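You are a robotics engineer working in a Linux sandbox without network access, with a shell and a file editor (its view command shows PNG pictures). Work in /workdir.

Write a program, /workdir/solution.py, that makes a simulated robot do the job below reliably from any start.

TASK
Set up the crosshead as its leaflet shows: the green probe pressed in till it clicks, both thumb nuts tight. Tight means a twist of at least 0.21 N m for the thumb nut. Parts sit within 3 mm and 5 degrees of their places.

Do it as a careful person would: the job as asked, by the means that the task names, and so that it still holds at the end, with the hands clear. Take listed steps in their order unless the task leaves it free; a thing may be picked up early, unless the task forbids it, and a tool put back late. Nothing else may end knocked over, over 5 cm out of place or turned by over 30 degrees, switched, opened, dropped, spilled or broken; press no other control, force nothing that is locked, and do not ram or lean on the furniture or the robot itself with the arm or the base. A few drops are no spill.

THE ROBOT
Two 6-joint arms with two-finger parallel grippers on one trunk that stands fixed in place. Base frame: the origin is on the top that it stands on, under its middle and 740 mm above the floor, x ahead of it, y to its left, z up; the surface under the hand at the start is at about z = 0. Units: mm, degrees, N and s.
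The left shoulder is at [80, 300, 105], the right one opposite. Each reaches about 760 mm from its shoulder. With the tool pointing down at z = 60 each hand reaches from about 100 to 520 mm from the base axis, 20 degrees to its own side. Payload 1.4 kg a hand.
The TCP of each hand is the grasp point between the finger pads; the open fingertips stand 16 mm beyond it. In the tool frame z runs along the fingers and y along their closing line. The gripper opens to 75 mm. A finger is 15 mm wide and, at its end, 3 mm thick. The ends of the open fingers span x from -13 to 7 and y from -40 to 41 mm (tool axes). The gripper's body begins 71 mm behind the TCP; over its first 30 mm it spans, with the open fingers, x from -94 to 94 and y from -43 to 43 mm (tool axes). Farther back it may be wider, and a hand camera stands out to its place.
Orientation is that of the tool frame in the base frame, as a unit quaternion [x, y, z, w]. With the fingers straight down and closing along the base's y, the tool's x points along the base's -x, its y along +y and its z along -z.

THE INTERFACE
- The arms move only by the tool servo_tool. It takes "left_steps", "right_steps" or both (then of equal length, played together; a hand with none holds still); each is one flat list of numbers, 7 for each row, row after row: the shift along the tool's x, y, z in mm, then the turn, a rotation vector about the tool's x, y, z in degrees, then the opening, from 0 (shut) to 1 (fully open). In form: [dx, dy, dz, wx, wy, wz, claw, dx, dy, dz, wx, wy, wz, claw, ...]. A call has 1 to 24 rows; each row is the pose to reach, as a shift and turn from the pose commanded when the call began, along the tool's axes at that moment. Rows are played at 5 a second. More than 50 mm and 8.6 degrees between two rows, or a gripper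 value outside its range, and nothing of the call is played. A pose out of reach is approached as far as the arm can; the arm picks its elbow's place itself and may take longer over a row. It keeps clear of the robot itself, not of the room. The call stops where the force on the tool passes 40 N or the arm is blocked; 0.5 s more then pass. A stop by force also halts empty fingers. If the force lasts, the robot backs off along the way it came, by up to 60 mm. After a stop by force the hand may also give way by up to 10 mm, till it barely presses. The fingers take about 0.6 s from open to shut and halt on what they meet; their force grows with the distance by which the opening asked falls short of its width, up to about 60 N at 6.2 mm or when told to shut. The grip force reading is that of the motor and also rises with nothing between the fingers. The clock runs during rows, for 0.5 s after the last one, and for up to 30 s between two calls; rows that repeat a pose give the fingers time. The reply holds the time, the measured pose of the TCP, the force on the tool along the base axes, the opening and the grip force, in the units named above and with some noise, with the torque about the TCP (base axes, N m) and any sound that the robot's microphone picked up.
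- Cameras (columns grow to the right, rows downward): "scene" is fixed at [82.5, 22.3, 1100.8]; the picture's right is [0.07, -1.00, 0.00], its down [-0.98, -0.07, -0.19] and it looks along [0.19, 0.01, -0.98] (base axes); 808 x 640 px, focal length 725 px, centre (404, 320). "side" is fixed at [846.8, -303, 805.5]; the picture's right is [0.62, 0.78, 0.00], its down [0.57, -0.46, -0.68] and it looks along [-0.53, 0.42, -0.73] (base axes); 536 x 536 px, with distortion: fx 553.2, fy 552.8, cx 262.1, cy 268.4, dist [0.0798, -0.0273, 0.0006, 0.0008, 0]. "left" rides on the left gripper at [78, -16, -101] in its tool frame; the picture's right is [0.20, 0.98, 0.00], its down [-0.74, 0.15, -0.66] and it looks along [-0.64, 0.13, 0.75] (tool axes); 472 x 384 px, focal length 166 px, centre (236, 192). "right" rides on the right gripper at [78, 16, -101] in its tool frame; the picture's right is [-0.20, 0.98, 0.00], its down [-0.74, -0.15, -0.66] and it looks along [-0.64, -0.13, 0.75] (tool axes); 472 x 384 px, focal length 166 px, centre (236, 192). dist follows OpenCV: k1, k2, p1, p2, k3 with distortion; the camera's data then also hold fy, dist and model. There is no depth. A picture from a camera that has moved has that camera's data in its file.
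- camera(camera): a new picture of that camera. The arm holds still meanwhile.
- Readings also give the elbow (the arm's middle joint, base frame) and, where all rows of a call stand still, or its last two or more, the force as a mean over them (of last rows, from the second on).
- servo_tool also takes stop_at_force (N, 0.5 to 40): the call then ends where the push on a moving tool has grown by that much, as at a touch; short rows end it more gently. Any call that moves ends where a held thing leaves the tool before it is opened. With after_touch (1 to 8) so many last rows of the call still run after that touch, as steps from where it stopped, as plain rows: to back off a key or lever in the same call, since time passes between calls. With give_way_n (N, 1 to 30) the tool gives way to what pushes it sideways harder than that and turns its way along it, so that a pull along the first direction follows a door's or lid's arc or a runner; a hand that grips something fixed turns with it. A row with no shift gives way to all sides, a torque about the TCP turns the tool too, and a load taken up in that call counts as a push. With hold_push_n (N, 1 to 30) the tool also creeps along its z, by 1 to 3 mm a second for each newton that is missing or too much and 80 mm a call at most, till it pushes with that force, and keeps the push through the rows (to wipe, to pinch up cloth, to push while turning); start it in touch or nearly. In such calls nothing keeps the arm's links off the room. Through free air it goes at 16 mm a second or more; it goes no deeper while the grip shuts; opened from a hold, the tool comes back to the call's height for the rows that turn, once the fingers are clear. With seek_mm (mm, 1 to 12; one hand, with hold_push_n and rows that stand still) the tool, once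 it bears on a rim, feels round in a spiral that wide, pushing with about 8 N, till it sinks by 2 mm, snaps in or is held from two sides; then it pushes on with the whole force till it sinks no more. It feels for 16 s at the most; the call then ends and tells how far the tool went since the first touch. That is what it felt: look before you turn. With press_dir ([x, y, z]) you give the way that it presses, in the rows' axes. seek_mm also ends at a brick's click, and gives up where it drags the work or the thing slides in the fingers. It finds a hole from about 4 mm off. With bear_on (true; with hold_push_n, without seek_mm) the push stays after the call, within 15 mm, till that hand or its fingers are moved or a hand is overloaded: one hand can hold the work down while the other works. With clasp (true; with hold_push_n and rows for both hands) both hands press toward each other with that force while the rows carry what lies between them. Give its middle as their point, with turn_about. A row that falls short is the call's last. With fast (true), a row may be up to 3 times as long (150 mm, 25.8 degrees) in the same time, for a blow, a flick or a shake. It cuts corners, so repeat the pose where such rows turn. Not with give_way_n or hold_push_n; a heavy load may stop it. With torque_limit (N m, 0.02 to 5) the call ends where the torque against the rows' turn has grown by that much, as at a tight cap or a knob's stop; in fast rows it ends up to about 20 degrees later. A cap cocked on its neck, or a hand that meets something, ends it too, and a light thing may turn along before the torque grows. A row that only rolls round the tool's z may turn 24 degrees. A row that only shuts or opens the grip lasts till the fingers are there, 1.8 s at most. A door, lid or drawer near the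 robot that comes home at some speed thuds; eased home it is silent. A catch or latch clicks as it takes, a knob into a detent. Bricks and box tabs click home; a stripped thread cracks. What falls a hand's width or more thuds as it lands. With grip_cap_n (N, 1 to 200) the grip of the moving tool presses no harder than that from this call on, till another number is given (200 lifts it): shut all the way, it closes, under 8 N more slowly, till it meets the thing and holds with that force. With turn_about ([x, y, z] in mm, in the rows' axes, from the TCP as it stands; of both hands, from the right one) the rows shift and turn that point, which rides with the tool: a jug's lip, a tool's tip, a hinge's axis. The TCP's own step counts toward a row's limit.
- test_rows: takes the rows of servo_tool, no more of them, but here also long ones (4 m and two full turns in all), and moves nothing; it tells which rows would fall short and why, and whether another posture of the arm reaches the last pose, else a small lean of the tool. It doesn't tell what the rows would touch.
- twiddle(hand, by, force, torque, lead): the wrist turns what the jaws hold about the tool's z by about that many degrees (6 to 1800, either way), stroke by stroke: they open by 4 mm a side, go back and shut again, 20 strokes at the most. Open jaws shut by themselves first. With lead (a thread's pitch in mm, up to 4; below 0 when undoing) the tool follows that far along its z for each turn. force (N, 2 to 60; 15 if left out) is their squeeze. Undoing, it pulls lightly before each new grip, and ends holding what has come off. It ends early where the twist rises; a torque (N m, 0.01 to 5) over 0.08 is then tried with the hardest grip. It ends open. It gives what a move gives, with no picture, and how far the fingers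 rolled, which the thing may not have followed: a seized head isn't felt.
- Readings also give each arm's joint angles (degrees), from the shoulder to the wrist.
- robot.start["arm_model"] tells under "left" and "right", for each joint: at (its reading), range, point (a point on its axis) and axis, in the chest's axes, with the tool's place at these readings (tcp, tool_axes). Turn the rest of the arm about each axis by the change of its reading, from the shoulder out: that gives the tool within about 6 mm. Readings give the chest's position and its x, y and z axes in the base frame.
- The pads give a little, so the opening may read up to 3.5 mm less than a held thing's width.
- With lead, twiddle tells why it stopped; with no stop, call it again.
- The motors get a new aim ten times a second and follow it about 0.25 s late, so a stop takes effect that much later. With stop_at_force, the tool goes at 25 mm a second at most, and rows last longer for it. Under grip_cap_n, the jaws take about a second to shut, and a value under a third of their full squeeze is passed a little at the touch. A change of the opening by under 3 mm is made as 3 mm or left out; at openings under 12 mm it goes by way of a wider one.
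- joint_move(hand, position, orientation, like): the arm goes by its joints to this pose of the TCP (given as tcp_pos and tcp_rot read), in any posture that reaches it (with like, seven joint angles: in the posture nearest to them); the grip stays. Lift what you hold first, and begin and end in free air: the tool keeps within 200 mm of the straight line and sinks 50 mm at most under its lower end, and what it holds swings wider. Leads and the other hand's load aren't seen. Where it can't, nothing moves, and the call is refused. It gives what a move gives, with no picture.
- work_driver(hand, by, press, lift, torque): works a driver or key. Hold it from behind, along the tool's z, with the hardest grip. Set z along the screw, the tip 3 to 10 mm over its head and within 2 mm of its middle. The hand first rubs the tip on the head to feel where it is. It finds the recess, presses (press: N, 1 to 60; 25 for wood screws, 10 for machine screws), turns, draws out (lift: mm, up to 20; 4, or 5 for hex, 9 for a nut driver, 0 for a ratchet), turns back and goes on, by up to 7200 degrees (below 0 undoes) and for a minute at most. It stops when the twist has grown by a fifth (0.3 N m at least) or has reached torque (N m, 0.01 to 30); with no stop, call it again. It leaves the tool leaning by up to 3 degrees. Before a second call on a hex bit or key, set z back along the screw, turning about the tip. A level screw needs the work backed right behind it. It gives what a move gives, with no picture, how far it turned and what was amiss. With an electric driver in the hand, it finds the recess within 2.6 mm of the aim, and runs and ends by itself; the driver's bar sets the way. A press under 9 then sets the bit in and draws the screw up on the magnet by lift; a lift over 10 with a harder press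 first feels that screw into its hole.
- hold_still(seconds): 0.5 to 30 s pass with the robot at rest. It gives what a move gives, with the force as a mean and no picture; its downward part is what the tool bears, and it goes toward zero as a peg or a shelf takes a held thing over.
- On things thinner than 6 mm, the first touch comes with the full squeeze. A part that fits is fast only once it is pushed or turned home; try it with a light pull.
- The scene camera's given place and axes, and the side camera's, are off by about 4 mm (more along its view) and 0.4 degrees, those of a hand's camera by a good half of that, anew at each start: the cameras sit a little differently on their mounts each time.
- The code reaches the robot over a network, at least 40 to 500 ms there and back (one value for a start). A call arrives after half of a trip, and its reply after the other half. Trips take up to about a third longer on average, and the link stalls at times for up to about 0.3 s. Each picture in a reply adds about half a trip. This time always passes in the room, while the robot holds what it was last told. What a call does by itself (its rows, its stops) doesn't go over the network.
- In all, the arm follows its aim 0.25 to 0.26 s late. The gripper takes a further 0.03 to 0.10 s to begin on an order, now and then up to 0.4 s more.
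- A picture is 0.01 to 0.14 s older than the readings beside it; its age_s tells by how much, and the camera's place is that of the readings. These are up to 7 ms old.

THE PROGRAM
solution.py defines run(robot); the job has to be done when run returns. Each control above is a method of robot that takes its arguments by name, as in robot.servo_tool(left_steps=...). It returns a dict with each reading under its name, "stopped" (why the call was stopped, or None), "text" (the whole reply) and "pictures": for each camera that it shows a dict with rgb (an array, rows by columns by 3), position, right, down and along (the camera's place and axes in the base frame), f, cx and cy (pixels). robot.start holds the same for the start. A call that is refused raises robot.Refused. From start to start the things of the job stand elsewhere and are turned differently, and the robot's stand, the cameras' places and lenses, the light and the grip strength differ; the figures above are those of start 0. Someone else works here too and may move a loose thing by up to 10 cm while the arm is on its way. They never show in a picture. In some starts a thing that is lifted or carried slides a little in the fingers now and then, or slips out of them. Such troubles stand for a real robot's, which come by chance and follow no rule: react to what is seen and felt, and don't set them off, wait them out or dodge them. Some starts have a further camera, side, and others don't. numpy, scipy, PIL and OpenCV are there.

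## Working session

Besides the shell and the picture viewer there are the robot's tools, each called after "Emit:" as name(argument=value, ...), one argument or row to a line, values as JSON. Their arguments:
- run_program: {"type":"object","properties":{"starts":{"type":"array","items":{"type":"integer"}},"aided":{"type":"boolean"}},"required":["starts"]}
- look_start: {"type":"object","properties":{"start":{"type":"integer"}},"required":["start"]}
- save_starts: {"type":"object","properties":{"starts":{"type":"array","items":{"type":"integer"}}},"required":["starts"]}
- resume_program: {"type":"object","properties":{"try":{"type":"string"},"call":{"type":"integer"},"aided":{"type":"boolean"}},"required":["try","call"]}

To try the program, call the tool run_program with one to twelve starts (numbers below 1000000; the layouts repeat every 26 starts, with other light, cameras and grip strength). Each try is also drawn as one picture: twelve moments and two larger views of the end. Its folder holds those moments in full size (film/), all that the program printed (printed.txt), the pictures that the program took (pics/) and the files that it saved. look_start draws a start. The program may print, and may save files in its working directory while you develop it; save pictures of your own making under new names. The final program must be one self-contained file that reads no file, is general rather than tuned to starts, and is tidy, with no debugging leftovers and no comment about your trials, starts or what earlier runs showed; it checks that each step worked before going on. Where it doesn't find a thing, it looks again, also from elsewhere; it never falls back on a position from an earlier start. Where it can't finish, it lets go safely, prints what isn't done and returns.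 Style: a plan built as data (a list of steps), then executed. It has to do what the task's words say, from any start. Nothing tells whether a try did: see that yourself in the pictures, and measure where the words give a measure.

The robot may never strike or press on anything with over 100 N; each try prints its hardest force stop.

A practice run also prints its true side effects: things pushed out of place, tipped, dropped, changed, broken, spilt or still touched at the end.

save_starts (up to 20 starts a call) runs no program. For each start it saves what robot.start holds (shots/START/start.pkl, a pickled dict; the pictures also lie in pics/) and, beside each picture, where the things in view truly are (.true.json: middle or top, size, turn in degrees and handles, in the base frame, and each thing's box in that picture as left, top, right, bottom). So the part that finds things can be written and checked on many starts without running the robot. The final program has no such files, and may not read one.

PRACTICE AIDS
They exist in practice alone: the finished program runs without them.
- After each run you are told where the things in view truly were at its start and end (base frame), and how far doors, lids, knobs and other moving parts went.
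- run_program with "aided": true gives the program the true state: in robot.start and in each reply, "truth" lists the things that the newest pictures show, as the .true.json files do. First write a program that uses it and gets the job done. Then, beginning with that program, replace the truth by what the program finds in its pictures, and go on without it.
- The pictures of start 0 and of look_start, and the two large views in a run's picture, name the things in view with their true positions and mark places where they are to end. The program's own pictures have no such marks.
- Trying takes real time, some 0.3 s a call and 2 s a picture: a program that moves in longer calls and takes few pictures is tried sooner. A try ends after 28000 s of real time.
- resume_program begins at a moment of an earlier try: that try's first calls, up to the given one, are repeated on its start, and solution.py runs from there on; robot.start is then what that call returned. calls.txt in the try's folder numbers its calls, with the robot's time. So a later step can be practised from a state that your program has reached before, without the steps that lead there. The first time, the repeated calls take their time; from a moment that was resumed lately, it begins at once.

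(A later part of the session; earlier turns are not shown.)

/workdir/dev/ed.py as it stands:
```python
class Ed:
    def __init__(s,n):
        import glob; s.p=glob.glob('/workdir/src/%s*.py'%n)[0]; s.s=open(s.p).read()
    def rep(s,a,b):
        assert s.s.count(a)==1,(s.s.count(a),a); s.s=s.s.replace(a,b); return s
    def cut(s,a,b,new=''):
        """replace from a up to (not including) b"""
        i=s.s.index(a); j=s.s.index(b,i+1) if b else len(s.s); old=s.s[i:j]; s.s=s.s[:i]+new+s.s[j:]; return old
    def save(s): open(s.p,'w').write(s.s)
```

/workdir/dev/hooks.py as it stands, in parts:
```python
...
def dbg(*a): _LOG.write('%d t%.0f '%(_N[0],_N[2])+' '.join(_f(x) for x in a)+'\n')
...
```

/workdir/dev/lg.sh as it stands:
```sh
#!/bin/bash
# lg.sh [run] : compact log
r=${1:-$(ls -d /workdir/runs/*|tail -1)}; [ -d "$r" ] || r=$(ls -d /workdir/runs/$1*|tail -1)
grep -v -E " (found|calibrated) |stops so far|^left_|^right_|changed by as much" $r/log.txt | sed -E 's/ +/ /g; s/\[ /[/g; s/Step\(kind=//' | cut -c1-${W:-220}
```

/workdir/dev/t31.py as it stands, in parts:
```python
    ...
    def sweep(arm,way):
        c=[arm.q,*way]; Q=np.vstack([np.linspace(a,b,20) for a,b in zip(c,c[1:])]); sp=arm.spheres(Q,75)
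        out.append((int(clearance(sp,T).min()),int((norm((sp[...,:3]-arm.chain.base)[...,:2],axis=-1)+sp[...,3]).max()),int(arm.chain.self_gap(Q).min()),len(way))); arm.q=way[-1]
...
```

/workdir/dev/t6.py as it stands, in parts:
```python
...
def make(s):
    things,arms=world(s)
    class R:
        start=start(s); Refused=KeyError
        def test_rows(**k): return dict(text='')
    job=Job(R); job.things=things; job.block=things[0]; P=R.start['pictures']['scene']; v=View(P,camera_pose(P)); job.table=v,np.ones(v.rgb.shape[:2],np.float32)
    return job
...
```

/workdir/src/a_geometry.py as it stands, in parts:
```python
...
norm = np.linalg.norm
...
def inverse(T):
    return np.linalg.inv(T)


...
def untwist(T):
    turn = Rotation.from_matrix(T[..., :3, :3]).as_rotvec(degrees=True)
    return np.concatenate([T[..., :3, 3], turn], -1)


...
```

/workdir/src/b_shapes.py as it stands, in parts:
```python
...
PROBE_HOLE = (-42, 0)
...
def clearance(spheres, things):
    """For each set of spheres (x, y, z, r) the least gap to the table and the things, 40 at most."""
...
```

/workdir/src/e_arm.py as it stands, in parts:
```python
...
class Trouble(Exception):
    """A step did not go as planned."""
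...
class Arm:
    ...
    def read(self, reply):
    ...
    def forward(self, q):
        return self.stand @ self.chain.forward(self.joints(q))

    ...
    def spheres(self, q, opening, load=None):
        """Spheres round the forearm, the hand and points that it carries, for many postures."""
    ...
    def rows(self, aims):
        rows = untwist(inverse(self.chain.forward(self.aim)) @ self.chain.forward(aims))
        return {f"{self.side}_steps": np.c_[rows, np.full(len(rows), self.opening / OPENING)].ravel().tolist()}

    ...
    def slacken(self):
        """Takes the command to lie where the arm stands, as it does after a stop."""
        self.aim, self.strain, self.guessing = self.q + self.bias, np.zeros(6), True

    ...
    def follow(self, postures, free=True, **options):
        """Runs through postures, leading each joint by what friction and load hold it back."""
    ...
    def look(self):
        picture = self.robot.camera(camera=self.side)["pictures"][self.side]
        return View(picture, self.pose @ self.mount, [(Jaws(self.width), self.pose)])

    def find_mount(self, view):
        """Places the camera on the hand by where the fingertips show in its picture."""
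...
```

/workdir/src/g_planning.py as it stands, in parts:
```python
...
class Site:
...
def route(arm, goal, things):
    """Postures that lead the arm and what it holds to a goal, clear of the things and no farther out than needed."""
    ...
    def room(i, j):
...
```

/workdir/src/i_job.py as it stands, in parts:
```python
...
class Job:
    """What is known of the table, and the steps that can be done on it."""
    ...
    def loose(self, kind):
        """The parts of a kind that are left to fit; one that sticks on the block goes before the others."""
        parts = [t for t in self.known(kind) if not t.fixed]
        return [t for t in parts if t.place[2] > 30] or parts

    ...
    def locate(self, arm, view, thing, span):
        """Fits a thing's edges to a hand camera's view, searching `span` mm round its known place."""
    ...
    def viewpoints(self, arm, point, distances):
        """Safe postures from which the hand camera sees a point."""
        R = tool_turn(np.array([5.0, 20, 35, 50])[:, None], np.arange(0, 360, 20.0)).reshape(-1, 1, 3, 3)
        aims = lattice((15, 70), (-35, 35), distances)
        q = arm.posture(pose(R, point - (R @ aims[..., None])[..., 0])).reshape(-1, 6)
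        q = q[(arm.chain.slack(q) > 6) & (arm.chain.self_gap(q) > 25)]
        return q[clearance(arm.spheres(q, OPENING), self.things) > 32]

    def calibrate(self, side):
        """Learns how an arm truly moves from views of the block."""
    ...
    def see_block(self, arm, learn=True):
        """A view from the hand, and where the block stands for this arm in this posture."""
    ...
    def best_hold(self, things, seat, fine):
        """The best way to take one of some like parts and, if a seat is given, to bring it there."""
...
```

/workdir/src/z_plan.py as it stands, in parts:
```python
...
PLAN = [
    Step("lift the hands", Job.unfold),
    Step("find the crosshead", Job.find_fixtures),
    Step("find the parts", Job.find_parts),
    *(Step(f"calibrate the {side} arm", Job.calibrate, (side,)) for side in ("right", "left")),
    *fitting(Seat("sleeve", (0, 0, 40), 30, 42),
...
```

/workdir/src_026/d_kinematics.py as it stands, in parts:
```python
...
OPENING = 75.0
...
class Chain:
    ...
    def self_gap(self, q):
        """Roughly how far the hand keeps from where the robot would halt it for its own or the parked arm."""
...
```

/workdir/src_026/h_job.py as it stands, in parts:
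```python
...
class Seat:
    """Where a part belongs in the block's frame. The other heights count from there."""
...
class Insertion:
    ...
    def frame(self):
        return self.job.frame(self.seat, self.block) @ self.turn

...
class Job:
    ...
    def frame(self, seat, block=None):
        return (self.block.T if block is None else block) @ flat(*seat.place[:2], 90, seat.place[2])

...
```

```bash
cd /workdir/dev; cat t36.py; python t36.py 032 2>&1 | tail -50; W=170 ./lg.sh 032_start5 | grep -n -E " hold probe" 
```

```text
import re,glob,sys,numpy as np
np.set_printoptions(precision=1,suppress=True,linewidth=200)
V=lambda s:np.array(s.split(),float)
rows=[]
for run in sorted(glob.glob('../runs/%s_*'%sys.argv[1])):
    cur=None
    for l in open(run+'/log.txt'):
        m=re.search(r' hold (\w+) (\w+) (\S+) tilt (\S+)',l)
        if m: cur=dict(run=run.split('start')[1],kind=m[1],tilt=float(m[4]),n=0,rock=0,pecks=[]); rows.append(cur)
        if cur is None: continue
        m=re.search(r' above (\S+) (\S+) \[(.*?)\]',l)
        if m: cur['n']+=1; cur['ab']=V(m[3]); cur['t']=np.array([float(m[1]),float(m[2])])
        m=re.search(r' peck \[(.*?)\]',l)
        if m: cur['pecks'].append(np.r_[V(m[1])[:2]-cur['t'],V(m[1])[2]])
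        if ' rocked' in l: cur['rock']+=1
        m=re.search(r' stopped at \[(.*?)\]',l)
        if m: cur['end']=V(m[1])
        m=re.search(r'verified (\w+) (\S+) (\S+) (\S+)',l)
        if m and 'ver' not in cur: cur['ver']=(m[2],m[4])
for r in sorted(rows,key=lambda r:(r['kind'],r['tilt'])):
    if r['n']: print(r['kind'],r['run'],'tilt',r['tilt'],'n',r['n'],'ROCK'*(r['rock']>0),'first',r['pecks'][0],'last',r['pecks'][-1] if r['n']>1 else '','end',r.get('end'),r.get('ver'))
heater 5 tilt 50.0 n 5 ROCK first [ 0.3  0.1 -4.9] last [ 1.8 -1.  -0.5] end [ 1.8  0.7 -0.6] ('0.86', '-0.29')
heater 8 tilt 50.0 n 1  first [-1.1  0.5  0.2] last  end [-2.7 -0.8  0.8] ('0.83', '-0.02')
heater 9 tilt 60.0 n 2  first [ 1.1 -1.9 -0.2] last [ 0.3 -1.   0.3] end [-0.7 -0.6 -0.8] ('0.80', '-0.38')
heater 14 tilt 65.0 n 12  first [ 2.7 -0.7 -0.1] last [ 3.6 -0.6  1. ] end [ 0.8 -0.  37.5] None
heater 18 tilt 65.0 n 1  first [ 2.2 -0.1  1. ] last  end [-0.4 -3.9 39. ] None
nut 9 tilt 5.0 n 2  first [0.1 0.8 0.1] last [-0.1 -0.6 -1.8] end [0.2 0.6 7.8] ('1.00', '1.30')
nut 4 tilt 10.0 n 2  first [ 0.5 -0.   0.1] last [ 0.4 -0.5 -1.8] end [ 0.  -0.3  7.9] ('0.88', '0.85')
nut 4 tilt 10.0 n 2  first [-0.3 -0.2  1.2] last [ 0.5 -0.1 -1.9] end [ 0.6 -0.5  7.6] ('0.90', '0.74')
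nut 9 tilt 10.0 n 3  first [0.  0.3 0.4] last [-0.2  0.5 -2. ] end [-0.4  0.3  7.9] ('0.89', '1.03')
nut 12 tilt 15.0 n 2  first [-0.2 -0.  -0.8] last [ 0.7  0.5 -1.8] end [0.3 0.  8.2] ('0.78', '2.64')
nut 21 tilt 20.0 n 2  first [ 0.4 -0.4  0.1] last [ 0.8  0.1 -1.9] end [ 0.4 -0.2  8. ] ('0.81', '0.99')
nut 21 tilt 20.0 n 2  first [0.3 0.1 0.3] last [ 0.5 -1.  -2.1] end [ 0.3 -0.6  7.7] ('0.89', '0.85')
nut 12 tilt 25.0 n 2  first [ 0.7  0.8 -0.6] last [ 0.2 -1.4 -0.7] end [-0.1  0.3  7.6] ('0.97', '0.66')
nut 19 tilt 45.0 n 4  first [2.4 0.  0.4] last [ 0.7 -1.  -0.1] end [ 1.7 -0.6  7.9] ('0.94', '0.51')
nut 19 tilt 48.0 n 10  first [ 2.4 -0.  -0. ] last [-0.2 -0.9 -1.2] end [1.9 0.6 7.9] ('0.69', '1.82')
plate 21 tilt -10.0 n 1  first [-0.2 -1.1 -5.2] last  end [-0.1 -0.6 -0.2] ('0.84', '-0.48')
plate 19 tilt 15.0 n 2  first [ 0.3 -0.2 -0.2] last [-0.4  0.1 -3.6] end [-0.3  0.2  0.8] ('0.73', '-0.30')
plate 9 tilt 15.0 n 1  first [ 0.5  0.1 -4.4] last  end [ 0.6 -0.6  0.1] ('0.70', '0.78')
plate 12 tilt 20.0 n 1  first [-0.1  0.8 -3.9] last  end [ 0.3  0.4 -1.1] ('0.35', '0.05')
plate 4 tilt 20.0 n 1  first [ 0.3 -0.8 -3.7] last  end [0.5 0.5 0.9] ('0.86', '0.17')
probe 12 tilt 25.0 n 1  first [-0.   0.6 -3.8] last  end [-0.1 -0.6 10.1] ('0.87', '0.70')
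probe 19 tilt 30.0 n 3 ROCK first [ 0.7 -1.1  1.9] last [ 0.1  0.5 -2.5] end [1.  0.3 8.4] ('0.92', '0.21')
probe 21 tilt 40.0 n 2  first [2.  1.7 0.7] last [ 1.1  0.6 -3.6] end [ 0.8 -0.5  9. ] ('0.91', '0.29')
probe 4 tilt 40.0 n 2  first [1.9 2.2 0.6] last [ 1.5 -0.2 -1.2] end [ 0.6 -0.1  9.8] ('0.93', '0.24')
probe 5 tilt 40.0 n 12 ROCK first [-0.1  1.   0.3] last [ 1.1 -0.7  0.5] end [-2.3  2.2 24.1] None
probe 6 tilt 40.0 n 2 ROCK first [ 2.7 -1.   0.7] last [ 1.2 -0.9 -1.9] end [ 0.7 -0.1  8.5] None
probe 8 tilt 40.0 n 2  first [ 3.2 -2.2  0.9] last [ 1.1 -1.1 -1.4] end [0.6 0.4 9.1] None
probe 9 tilt 40.0 n 9  first [ 1.2 -1.7  0.7] last [ 1.1 -0.2 -3.2] end [1.3 0.5 9.2] ('0.93', '0.32')
ring 12 tilt 10.0 n 1  first [ 0.6 -0.6 -5.4] last  end [-0.4  0.6  0.4] ('0.65', '-0.45')
ring 14 tilt 10.0 n 1  first [-0.2 -0.1 -4.7] last  end [-0.5 -0.   1.4] ('0.71', '0.37')
ring 18 tilt 10.0 n 1  first [-0.9 -0.4 -4.8] last  end [-0.8 -0.5  1.3] ('0.79', '0.62')
ring 19 tilt 10.0 n 1  first [-0.5  0.1 -4. ] last  end [ 0.2 -0.4  0.9] ('0.67', '0.96')
ring 21 tilt 10.0 n 1  first [ 0.1  0.2 -4.6] last  end [-0.1  0.   0.9] ('0.69', '0.90')
ring 4 tilt 10.0 n 2  first [-1.1 -0.6  3.5] last [ 0.9 -0.6 -1.5] end [ 2.5  0.6 -2.9] ('0.92', '0.10')
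ring 5 tilt 10.0 n 1  first [-0.3  0.2 -4.2] last  end [-0.6 -0.4  0.9] ('0.64', '-0.33')
ring 8 tilt 10.0 n 1  first [-0.  -0.3 -3.2] last  end [-0.6 -0.9  1.1] ('0.80', '-0.43')
ring 9 tilt 10.0 n 1  first [-0.2  0.  -4.9] last  end [-0.6 -0.1  1.3] ('0.70', '-0.06')
ring 13 tilt 15.0 n 1  first [ 0.7  0.1 -1.1] last  end [-0.8  0.1  1.3] ('0.75', '0.45')
ring 6 tilt 15.0 n 2  first [-0.6 -0.3  2.3] last [ 0.4 -0.6 -4.3] end [-0.  -0.5 -0.3] ('0.85', '0.19')
sleeve 12 tilt 10.0 n 1  first [-1.2  0.7 -3.9] last  end [0.3 0.4 0.6] ('0.51', '-0.16')
sleeve 14 tilt 10.0 n 1  first [ 0.2 -0.1 -2. ] last  end [-0.2 -0.2  0.1] ('0.79', '0.74')
sleeve 18 tilt 10.0 n 1  first [-0.5  0.3 -2.8] last  end [-0.7  0.1  1.4] ('0.45', '0.06')
sleeve 19 tilt 10.0 n 1  first [ 0.2 -0.4 -4.6] last  end [-0.6 -0.1  1.8] ('0.53', '0.82')
sleeve 21 tilt 10.0 n 1  first [ 0.4 -0.1 -3.7] last  end [-0.2 -0.2  0.9] ('0.58', '0.18')
sleeve 4 tilt 10.0 n 1  first [ 0.5 -0.2 -4.1] last  end [ 0.9 -0.   0.3] ('0.82', '0.02')
sleeve 5 tilt 10.0 n 1  first [ 1.1  0.4 -3.4] last  end [1.4 0.8 0.8] ('0.39', '0.18')
sleeve 6 tilt 10.0 n 1  first [ 0.8 -0.8 -4.7] last  end [ 0.3 -0.1  0.3] ('0.88', '-0.09')
sleeve 8 tilt 10.0 n 1  first [-0.1 -0.3 -4.1] last  end [-1.  -0.3  1.7] ('0.76', '0.93')
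sleeve 9 tilt 10.0 n 1  first [ 0.1 -0.1 -4.3] last  end [0.7 0.3 0.6] ('0.69', '0.99')
sleeve 13 tilt 15.0 n 1  first [-1.5 -1.1 -5.8] last  end [ 0.1 -0.2  1.5] ('0.82', '0.65')
399:332 t461 hold probe left 8.04 tilt 40 [3.08 0. 33.54] -50 -45 bank 0.00
534:472 t645 hold probe left 14.03 tilt 40 [3.08 0. 33.54] -45 -45 bank -0.00
556:512 t730 hold probe left 14.08 tilt 40 [3.08 0. 33.54] -45 -45 bank -0.00
```

```bash
cd /workdir; grep -h -A1 "heard snap" runs/0[23]*/log.txt | grep pressed | cut -c1-200; grep -l "slipped out" runs/0*/log.txt; grep -h -B3 -A3 "slipped out" runs/0*/log.txt | cut -c1-200 | head -60; grep -h "heard" runs/0*/log.txt | cut -d' ' -f3- | sort | uniq -c
```

```text
275 t370 pressed 28 [ -7.85  -0.05 -22.05] [ -3.04   0.65 -23.13   0.04  -0.11  -0.  ] [ 3.2  1.1 20.8]
276 t358 pressed 20 [ -1.84  -2.07 -11.01] [ -0.08  -1.29 -17.4    0.15   0.18   0.12] [-0.2  1.7 16.1]
333 t432 pressed 28 [ -8.92   0.93 -16.63] [ -2.07   1.19 -22.53   0.     0.19  -0.04] [ 3.7 -2.1 22.9]
349 t573 pressed 16 [ -4.08   1.33 -10.61] [ -3.02   1.31 -12.    -0.19  -0.3   -0.14] [ 1.2  0.6 10.9]
340 t411 pressed 20 [ -1.79  -2.98 -12.  ] [ -0.88  -0.77 -17.43   0.05   0.06  -0.01] [ 0.2  4.1 17.6]
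332 t547 pressed 28 [ -8.78  -1.75 -15.99] [ -3.07   1.47 -22.51  -0.17  -0.12  -0.07] [ 3.3 -0.3 23.1]
304 t467 pressed 24 [ -4.31  -6.95 -15.48] [ -4.01  -1.39 -18.87   0.23  -0.19   0.07] [ 2.8  1.4 17.6]
389 t503 pressed 37 [-14.23   5.28 -20.46] [ -0.63   1.45 -34.36  -0.45   0.24  -0.26] [ 4.5  2.  30.9]
419 t611 pressed 20 [ -5.49  -0.57 -15.46] [ -3.16  -0.26 -14.84   0.26  -0.05   0.24] [ 1.1  1.1 13.9]
runs/032_start6/log.txt
96 t147 TRUTH melt ring [410.  -5.  25.] 2
96 t147 #35 grip ring agree 0.85 n 153
97 t150 STOPPED stopped in row 4 (right hand): the held thing left the tool; the commanded pose is now the measured one
97 t150 TROUBLE the ring slipped out of the fingers
100 t158 swept left [-75.73 -34.71  87.21  84.4   89.82  -1.11] [ 0.5  -0.19  0.67 -0.16  0.37  0.95] [-2.21  0.29  2.36] False
100 t158 anchor [39.42 40.68 38.62 81.83 89.8   0.01] [ 0.05 -0.63  0.08 -0.4  -0.05  0.03]
101 t159 anchored [39.25 40.59 38.29 81.79 89.56 -0.07] clock: 159.2
--
148 t230 TRUTH die carrier [370. 176.  28.] 3
148 t230 #50 grip carrier agree 0.65 n 108
149 t232 STOPPED stopped in row 5 (left hand): the held thing left the tool; the commanded pose is now the measured one
149 t232 TROUBLE the carrier slipped out of the fingers
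151 t235 anchor [ 31.36  -0.76 107.23  26.99  90.6    5.03] [-0.37 -0.07 -0.86 -0.95 -0.22 -0.16]
152 t236 anchored [ 31.01  -0.73 106.27  26.68  90.21   4.88] clock: 236.1
left_tcp_pos: [416.0, 82.4, 167.2]
     11 KEY servo_tool heard snap
      2 KEY servo_tool heard thud
```

```bash
cd /workdir; cat dev/t6.py dev/fake.py | head -120; cat runs/032_start4/printed.txt | tail -20; ls runs/032_start4 | grep -v -E "^f[0-9]|state"
```

```text
from fake import *
import sys
class Stop(Exception): pass
def make(s):
    things,arms=world(s)
    class R:
        start=start(s); Refused=KeyError
        def test_rows(**k): return dict(text='')
    job=Job(R); job.things=things; job.block=things[0]; P=R.start['pictures']['scene']; v=View(P,camera_pose(P)); job.table=v,np.ones(v.rgb.shape[:2],np.float32)
    return job
if __name__=='__main__':
  for s in map(int,sys.argv[1:]):
    job=make(s); out=[]; t0=time.time()
    def desc(h): return '%s%d%s(%d)'%(h.arm.side[0].upper(),round(np.degrees(np.arctan2(h.grip[0,2],-h.grip[2,2]))),'' if abs(carry(h.grip,TIP*UP)[0])<5 else '*',h.cost)
    def take(h): out.append('RELAY '+h.thing.kind+desc(h)); h.arm.held,h.arm.grip=h.thing,inverse(h.grip)
    def stop(*a): raise Stop(a)
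    job.take=take; job.travel=stop; job.close_in=stop; sd=job.set_down; rk=job.rake
    def set_down(arm,seat):
        try: sd(arm,seat)
        except Stop: out.append('to%s'%arm.held.place.round()); arm.held=None
    def rake(t):
        try: rk(t)
        except Stop as e: a=e.args[0]; T=a[2](); d=unit((t.place-carry(T,TIP*UP))*(1,1,0)); t.T=shifted(t.T,26*d); out.append('RAKE %s %s'%(a[0].side,d[:2]))
    job.set_down=set_down; job.rake=rake
    for step in PLAN:
        if step.action is not Job.fit: continue
        seat=step.arguments[0]
        try: h=job.reach_for(seat)
        except Trouble as e: out.append('!!%s'%e); continue
        if h.cost>12: out.append(seat.kind[:3]+':'+desc(h))
        h.thing.T=seat.frame(job.block.T); h.thing.fixed=True; job.seated[seat]=h.thing
    for n in NUTS:
        try: a,t,f,l=job.strokes(n); out.append('%s%d/%d'%(a.side[0],t,f-l))
        except (Trouble,KeyError) as e: out.append('!!%s'%e)
    print(s,'%ds'%(time.time()-t0),*out,flush=True)
from lib import *
from calstudy import NAME
from t19 import alltruth
def world(s):
    """things from truth (leaflet from picture)"""
    S=start(s); tr=truth(s)
    pr=[t for t in tr if t['name']=='heat probe']
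    pr=pr[0]; yaw=pr['yaw']+90; B=flat(*pr['centre'][:2],yaw)@flat(-145,130)
    things=[Thing('block',BLOCK,B,True),Thing('rack',RACK,B@flat(145,-218),True),Thing('post',POST,np.eye(4)),Thing('base',ARM_BASE,flat(60,300)),Thing('base',ARM_BASE,flat(60,-300))]
    for t in alltruth(s):
        k=NAME.get(t['name'])
        if k: things.append(Thing(k,SHAPES[k],flat(*t['centre'][:2],t['yaw'],22 if k=='probe' else 0)))
        if k=='heater' and t['tilt']>45:
            P=S['pictures']['scene']; v=View(P,camera_pose(P)); things[-1].T=spot(v,colour_maps(v),LOOKS[-1],1)[0][1]; print('lying',t['centre'],things[-1].T[:3,2:].T)
    fn=f'/workdir/tmp/leaf{s}.pkl'
    lf=[t for t in alltruth(s) if 'leaflet' in t['name']]
    if lf: pickle.dump(flat(*lf[0]['centre'][:2],lf[0]['yaw']+90)@flat(-96.5,0)@LEANING,open(fn,'wb'))
    if not os.path.exists(fn):
        P=S['pictures']['scene']; v=View(P,camera_pose(P)); c=[T for sc,T in spot(v,colour_maps(v),LEAFLET_LOOK,30) if abs((bearing(T[:,0])-yaw+180)%360-180)<5]
        pickle.dump(c[0] if c else B@flat(275,0)@LEANING,open(fn,'wb'))
    things.append(Thing('leaflet',LEAFLET,pickle.load(open(fn,'rb'))))
    class R: start=S
    return things,[Arm(R,h) for h in('left','right')]
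The crosshead is set up.
calls.txt
film
film.png
fits.pkl
log.txt
pics
printed.txt
solution.py
```

```bash
cd /workdir; cp -r src src_032; cd dev; cat > /tmp/e.py <<'EOF'
from ed import Ed
e=Ed('e_')
e.cut('    def play(self, aims, **options):','    def follow(self, postures','''    def paced(self, aims, pace):
        """The postures, with more put between those that lie too far apart for one row."""
        aims = np.vstack([self.aim, aims])
        poses = self.chain.forward(aims)
        steps = untwist(inverse(poses[:-1]) @ poses[1:])
        counts = np.maximum(norm(steps[:, :3], axis=1) / 44, norm(steps[:, 3:], axis=1) / 8) // pace + 1
        return np.vstack([np.linspace(a, b, int(count) + 1)[1:] for a, b, count in zip(aims, aims[1:], counts)])

    def play(self, aims, **options):
        """Commands the motors through postures; returns why the robot stopped, if it did."""
        if np.isnan(aims).any():
            raise Trouble(f"the {self.side} arm does not reach there")
        aims = self.paced(np.clip(aims, self.chain.low + 0.3, self.chain.high - 0.3), 3 if options.get("fast") else 1)
        for first in range(0, len(aims), 24):
            chunk = aims[first:first + 24]
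            self.read(self.robot.servo_tool(**self.rows(chunk), **options))
            self.aim = chunk[-1]
            if stop := self.reply["stopped"] or next((key for key in self.reply if "out of reach" in key), None):
                self.aim, self.strain, self.guessing = self.q + self.bias, np.zeros(6), True
                if self.held and "left the tool" in stop:
                    kind, self.held = self.held.kind, None
                    raise Trouble(f"the {kind} slipped out of the fingers")
                return stop
        return None

    def anchor(self):
        """After a stop the command is only guessed; a move in joint space that goes nowhere makes it known again."""
        if not self.guessing:
            return
        self.aim = self.q + self.bias
        T = self.chain.forward(self.aim)
        with contextlib.suppress(self.robot.Refused):
            self.read(self.robot.joint_move(
                hand=self.side, position=T[:3, 3].tolist(), like=np.insert(self.aim, 2, 0).tolist(),
                orientation=Rotation.from_matrix(T[:3, :3]).as_quat().tolist()))
            self.guessing = False
        dbg("anchored", self.guessing, self.q, self.aim)

''')
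e.rep('''        if self.guessing:
            self.anchor()
        corners = np.array([self.q, *waypoints])''','''        self.anchor()
        corners, bias = np.array([self.q, *waypoints]), self.bias''')
e.rep('''            self.slacken()
            raise Trouble(f"the {self.side} arm fell short: {stop}")''','''            self.bias = bias
            raise Trouble(f"the {self.side} arm fell short: {stop or 'it was held back'}")''')
e.rep('''        self.bias = bias
        self.slacken()
''','''        self.bias = bias
''')
e.rep('''    def joints(self, q):''','''    @property
    def doubt(self):
        """The extra room that the arm needs while it is hardly calibrated."""
        return max(28 - 14 * len(self.sightings), 0)

    def joints(self, q):''')
e.rep('''    def spheres(self, q, opening, load=None):''','''    def spheres(self, q, opening, load=None, margin=0):''')
e.rep('''        return np.concatenate([centres, radii], -1)''','''        return np.concatenate([centres, radii + margin], -1)''')
e.save()
e=Ed('g_')
e.rep('''    def room(i, j):''','''    def room(i, j, doubt):''')
e.rep('''        gaps = np.minimum(clearance(spheres, things), arm.chain.self_gap(q))
        return np.where(gaps < (at_ends - 2 + away / 8).min(1), gaps, 40).min()''','''        gaps = np.minimum(clearance(spheres + (0, 0, 0, doubt), things), arm.chain.self_gap(q))
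        return np.where(gaps < (at_ends - doubt - 2 + away / 8).min(1), gaps, 40).min()''')
e.rep('''    for margin in (24, 14, 6):
        for way in ways:
            if all(room(*leg) > margin for leg in zip(way, way[1:])):''','''    for doubt, margin in ((arm.doubt, 24), (0, 24), (0, 14), (0, 6)):
        for way in ways:
            if all(room(*leg, doubt) > margin for leg in zip(way, way[1:])):''')
e.save()
e=Ed('e_')
e.rep('''    def spheres(self, q, opening, load=None, margin=0):''','''    def spheres(self, q, opening, load=None):''')
e.rep('''radii + margin], -1)''','''radii], -1)''')
e.save()
e=Ed('i_')
e.rep('''        return q[clearance(arm.spheres(q, OPENING), self.things) > 32]''','''        return q[clearance(arm.spheres(q, OPENING) + (0, 0, 0, arm.doubt), self.things) > 32]''')
e.cut('''        options = self.viewpoints(arm, top, (130, 180))''','''    def see_block(''','''        visited, mounted = [], False
        while len(arm.sightings) < 6 and len(visited) < 9:
            options = self.viewpoints(arm, top, (130, 180))
            if len(options) < 12:
                options = self.viewpoints(arm, top, (130, 180, 230, 280, 330))
            if not len(options):
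                break
            apart = norm((options[:, None] - (visited or [np.median(options, 0)])) * (2, 1.5, 1, 1, 1, 0.5), axis=-1).min(1)
            visited.append(options[apart.argmax() if visited else apart.argmin()])
            arm.sweep(route(arm, visited[-1], self.things))
            view = arm.look()
            mounted = mounted or arm.find_mount(view)
            for span in (15, 40) if arm.sightings else (40, 70, 110):
                fit = self.locate(arm, view, self.block, span)
                if fit.agreement > 0.55:
                    arm.calibrate(view, self.block, fit)
                    dbg("calibrated", arm.side, mounted, arm.offsets, 100 * (arm.gains - 1), untwist(arm.stand), arm.mount[:3, 3])
                    break
        if len(arm.sightings) < 3:
            raise Trouble(f"the {side} hand's camera does not find the block")

''')
e.save()
EOF
PYTHONPATH=. python /tmp/e.py; grep -n slacken ../src/*.py
```

```text
(no output)
```

```bash
cd /workdir/dev; cat > t37.py <<'EOF'
from t6 import *
import t6, fake, lib
def tilt(h): return round(np.degrees(np.arctan2(h.grip[0,2],-h.grip[2,2])))
G=Job.best_hold.__globals__
for s in map(int,sys.argv[1:]):
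    job=make(s); out=[]
    for step in PLAN:
        if step.action is not Job.fit: continue
        seat=step.arguments[0]
        if seat.kind=='probe':
            for g,up in ((30,0),(30,9),(35,9),(35,13),(38,9)):
                G['GRIPS']['probe']=(14,g)
                st=Seat('probe',(*PROBE_HOLE,46+up),24-up,35-up)
                h=job.best_hold(job.loose('probe'),st,True)
                out.append('g%d/u%d %s%d(%.0f)'%(g,up,h.arm.side[0],tilt(h),h.cost) if h else 'none')
            break
        t=job.loose(seat.kind)[0]
        t.T=seat.frame(job.block.T); t.fixed=True
    print(s,*out,flush=True)
EOF
(python t37.py 0 1 2 3 4 5 6 7 8 9 10 11 12 > /tmp/a.txt &  python t37.py 13 14 15 16 17 18 19 20 21 22 23 24 25 > /tmp/b.txt; wait); cat /tmp/a.txt /tmp/b.txt
```

```text
0 g30/u0 l43(8) g30/u9 l38(8) g35/u9 l28(7) g35/u13 l28(6) g38/u9 l30(6)
1 g30/u0 l43(8) g30/u9 l38(8) g35/u9 l28(7) g35/u13 l28(6) g38/u9 l30(6)
2 g30/u0 l43(8) g30/u9 l38(8) g35/u9 l28(7) g35/u13 l28(6) g38/u9 l30(6)
3 g30/u0 r43(9) g30/u9 r38(8) g35/u9 r28(8) g35/u13 r28(7) g38/u9 r30(7)
4 g30/u0 r43(8) g30/u9 r38(7) g35/u9 r25(6) g35/u13 r23(5) g38/u9 r20(5)
5 g30/u0 l43(8) g30/u9 l38(7) g35/u9 l25(6) g35/u13 l23(5) g38/u9 l18(5)
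6 g30/u0 r43(8) g30/u9 r38(8) g35/u9 r28(7) g35/u13 r28(6) g38/u9 r30(6)
7 g30/u0 l43(8) g30/u9 l38(7) g35/u9 l25(6) g35/u13 l23(5) g38/u9 l18(5)
8 g30/u0 l43(8) g30/u9 l38(7) g35/u9 l25(6) g35/u13 l28(5) g38/u9 l25(6)
9 g30/u0 l43(8) g30/u9 l38(8) g35/u9 l28(7) g35/u13 l28(6) g38/u9 l30(6)
10 g30/u0 r43(8) g30/u9 r38(8) g35/u9 r28(7) g35/u13 r28(6) g38/u9 r30(6)
11 g30/u0 r43(8) g30/u9 r38(7) g35/u9 r25(6) g35/u13 r23(5) g38/u9 r20(5)
12 g30/u0 l43(8) g30/u9 l38(7) g35/u9 l25(6) g35/u13 l28(5) g38/u9 l25(6)
13 g30/u0 r60(13) g30/u9 l18(11) g35/u9 l18(9) g35/u13 l18(8) g38/u9 l18(9)
14 g30/u0 r43(8) g30/u9 r38(8) g35/u9 r28(7) g35/u13 r28(6) g38/u9 r30(6)
15 g30/u0 l43(8) g30/u9 l38(8) g35/u9 l28(7) g35/u13 l28(6) g38/u9 l30(6)
16 g30/u0 l43(8) g30/u9 l38(8) g35/u9 l28(7) g35/u13 l28(6) g38/u9 l30(6)
17 g30/u0 l43(8) g30/u9 l38(7) g35/u9 l25(6) g35/u13 l28(5) g38/u9 l25(6)
lying [114.0, -136.0, 7.0] [[   0.03   -0.99    0.1 ]
 [ 105.42 -120.63    4.6 ]]
18 g30/u0 r43(8) g30/u9 r38(7) g35/u9 r25(6) g35/u13 r23(5) g38/u9 r20(5)
19 g30/u0 l43(8) g30/u9 l38(7) g35/u9 l25(6) g35/u13 l28(5) g38/u9 l25(6)
20 g30/u0 r43(8) g30/u9 r38(8) g35/u9 r28(7) g35/u13 r28(6) g38/u9 r30(6)
21 g30/u0 r43(8) g30/u9 r38(7) g35/u9 r25(6) g35/u13 r23(5) g38/u9 r20(5)
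22 g30/u0 l43(8) g30/u9 l38(8) g35/u9 l28(7) g35/u13 l28(6) g38/u9 l30(6)
23 g30/u0 l43(8) g30/u9 l38(7) g35/u9 l25(6) g35/u13 l28(5) g38/u9 l25(6)
24 g30/u0 l43(8) g30/u9 l38(7) g35/u9 l25(6) g35/u13 l28(5) g38/u9 l25(6)
25 g30/u0 l43(8) g30/u9 l38(7) g35/u9 l25(6) g35/u13 l28(5) g38/u9 l25(6)
```

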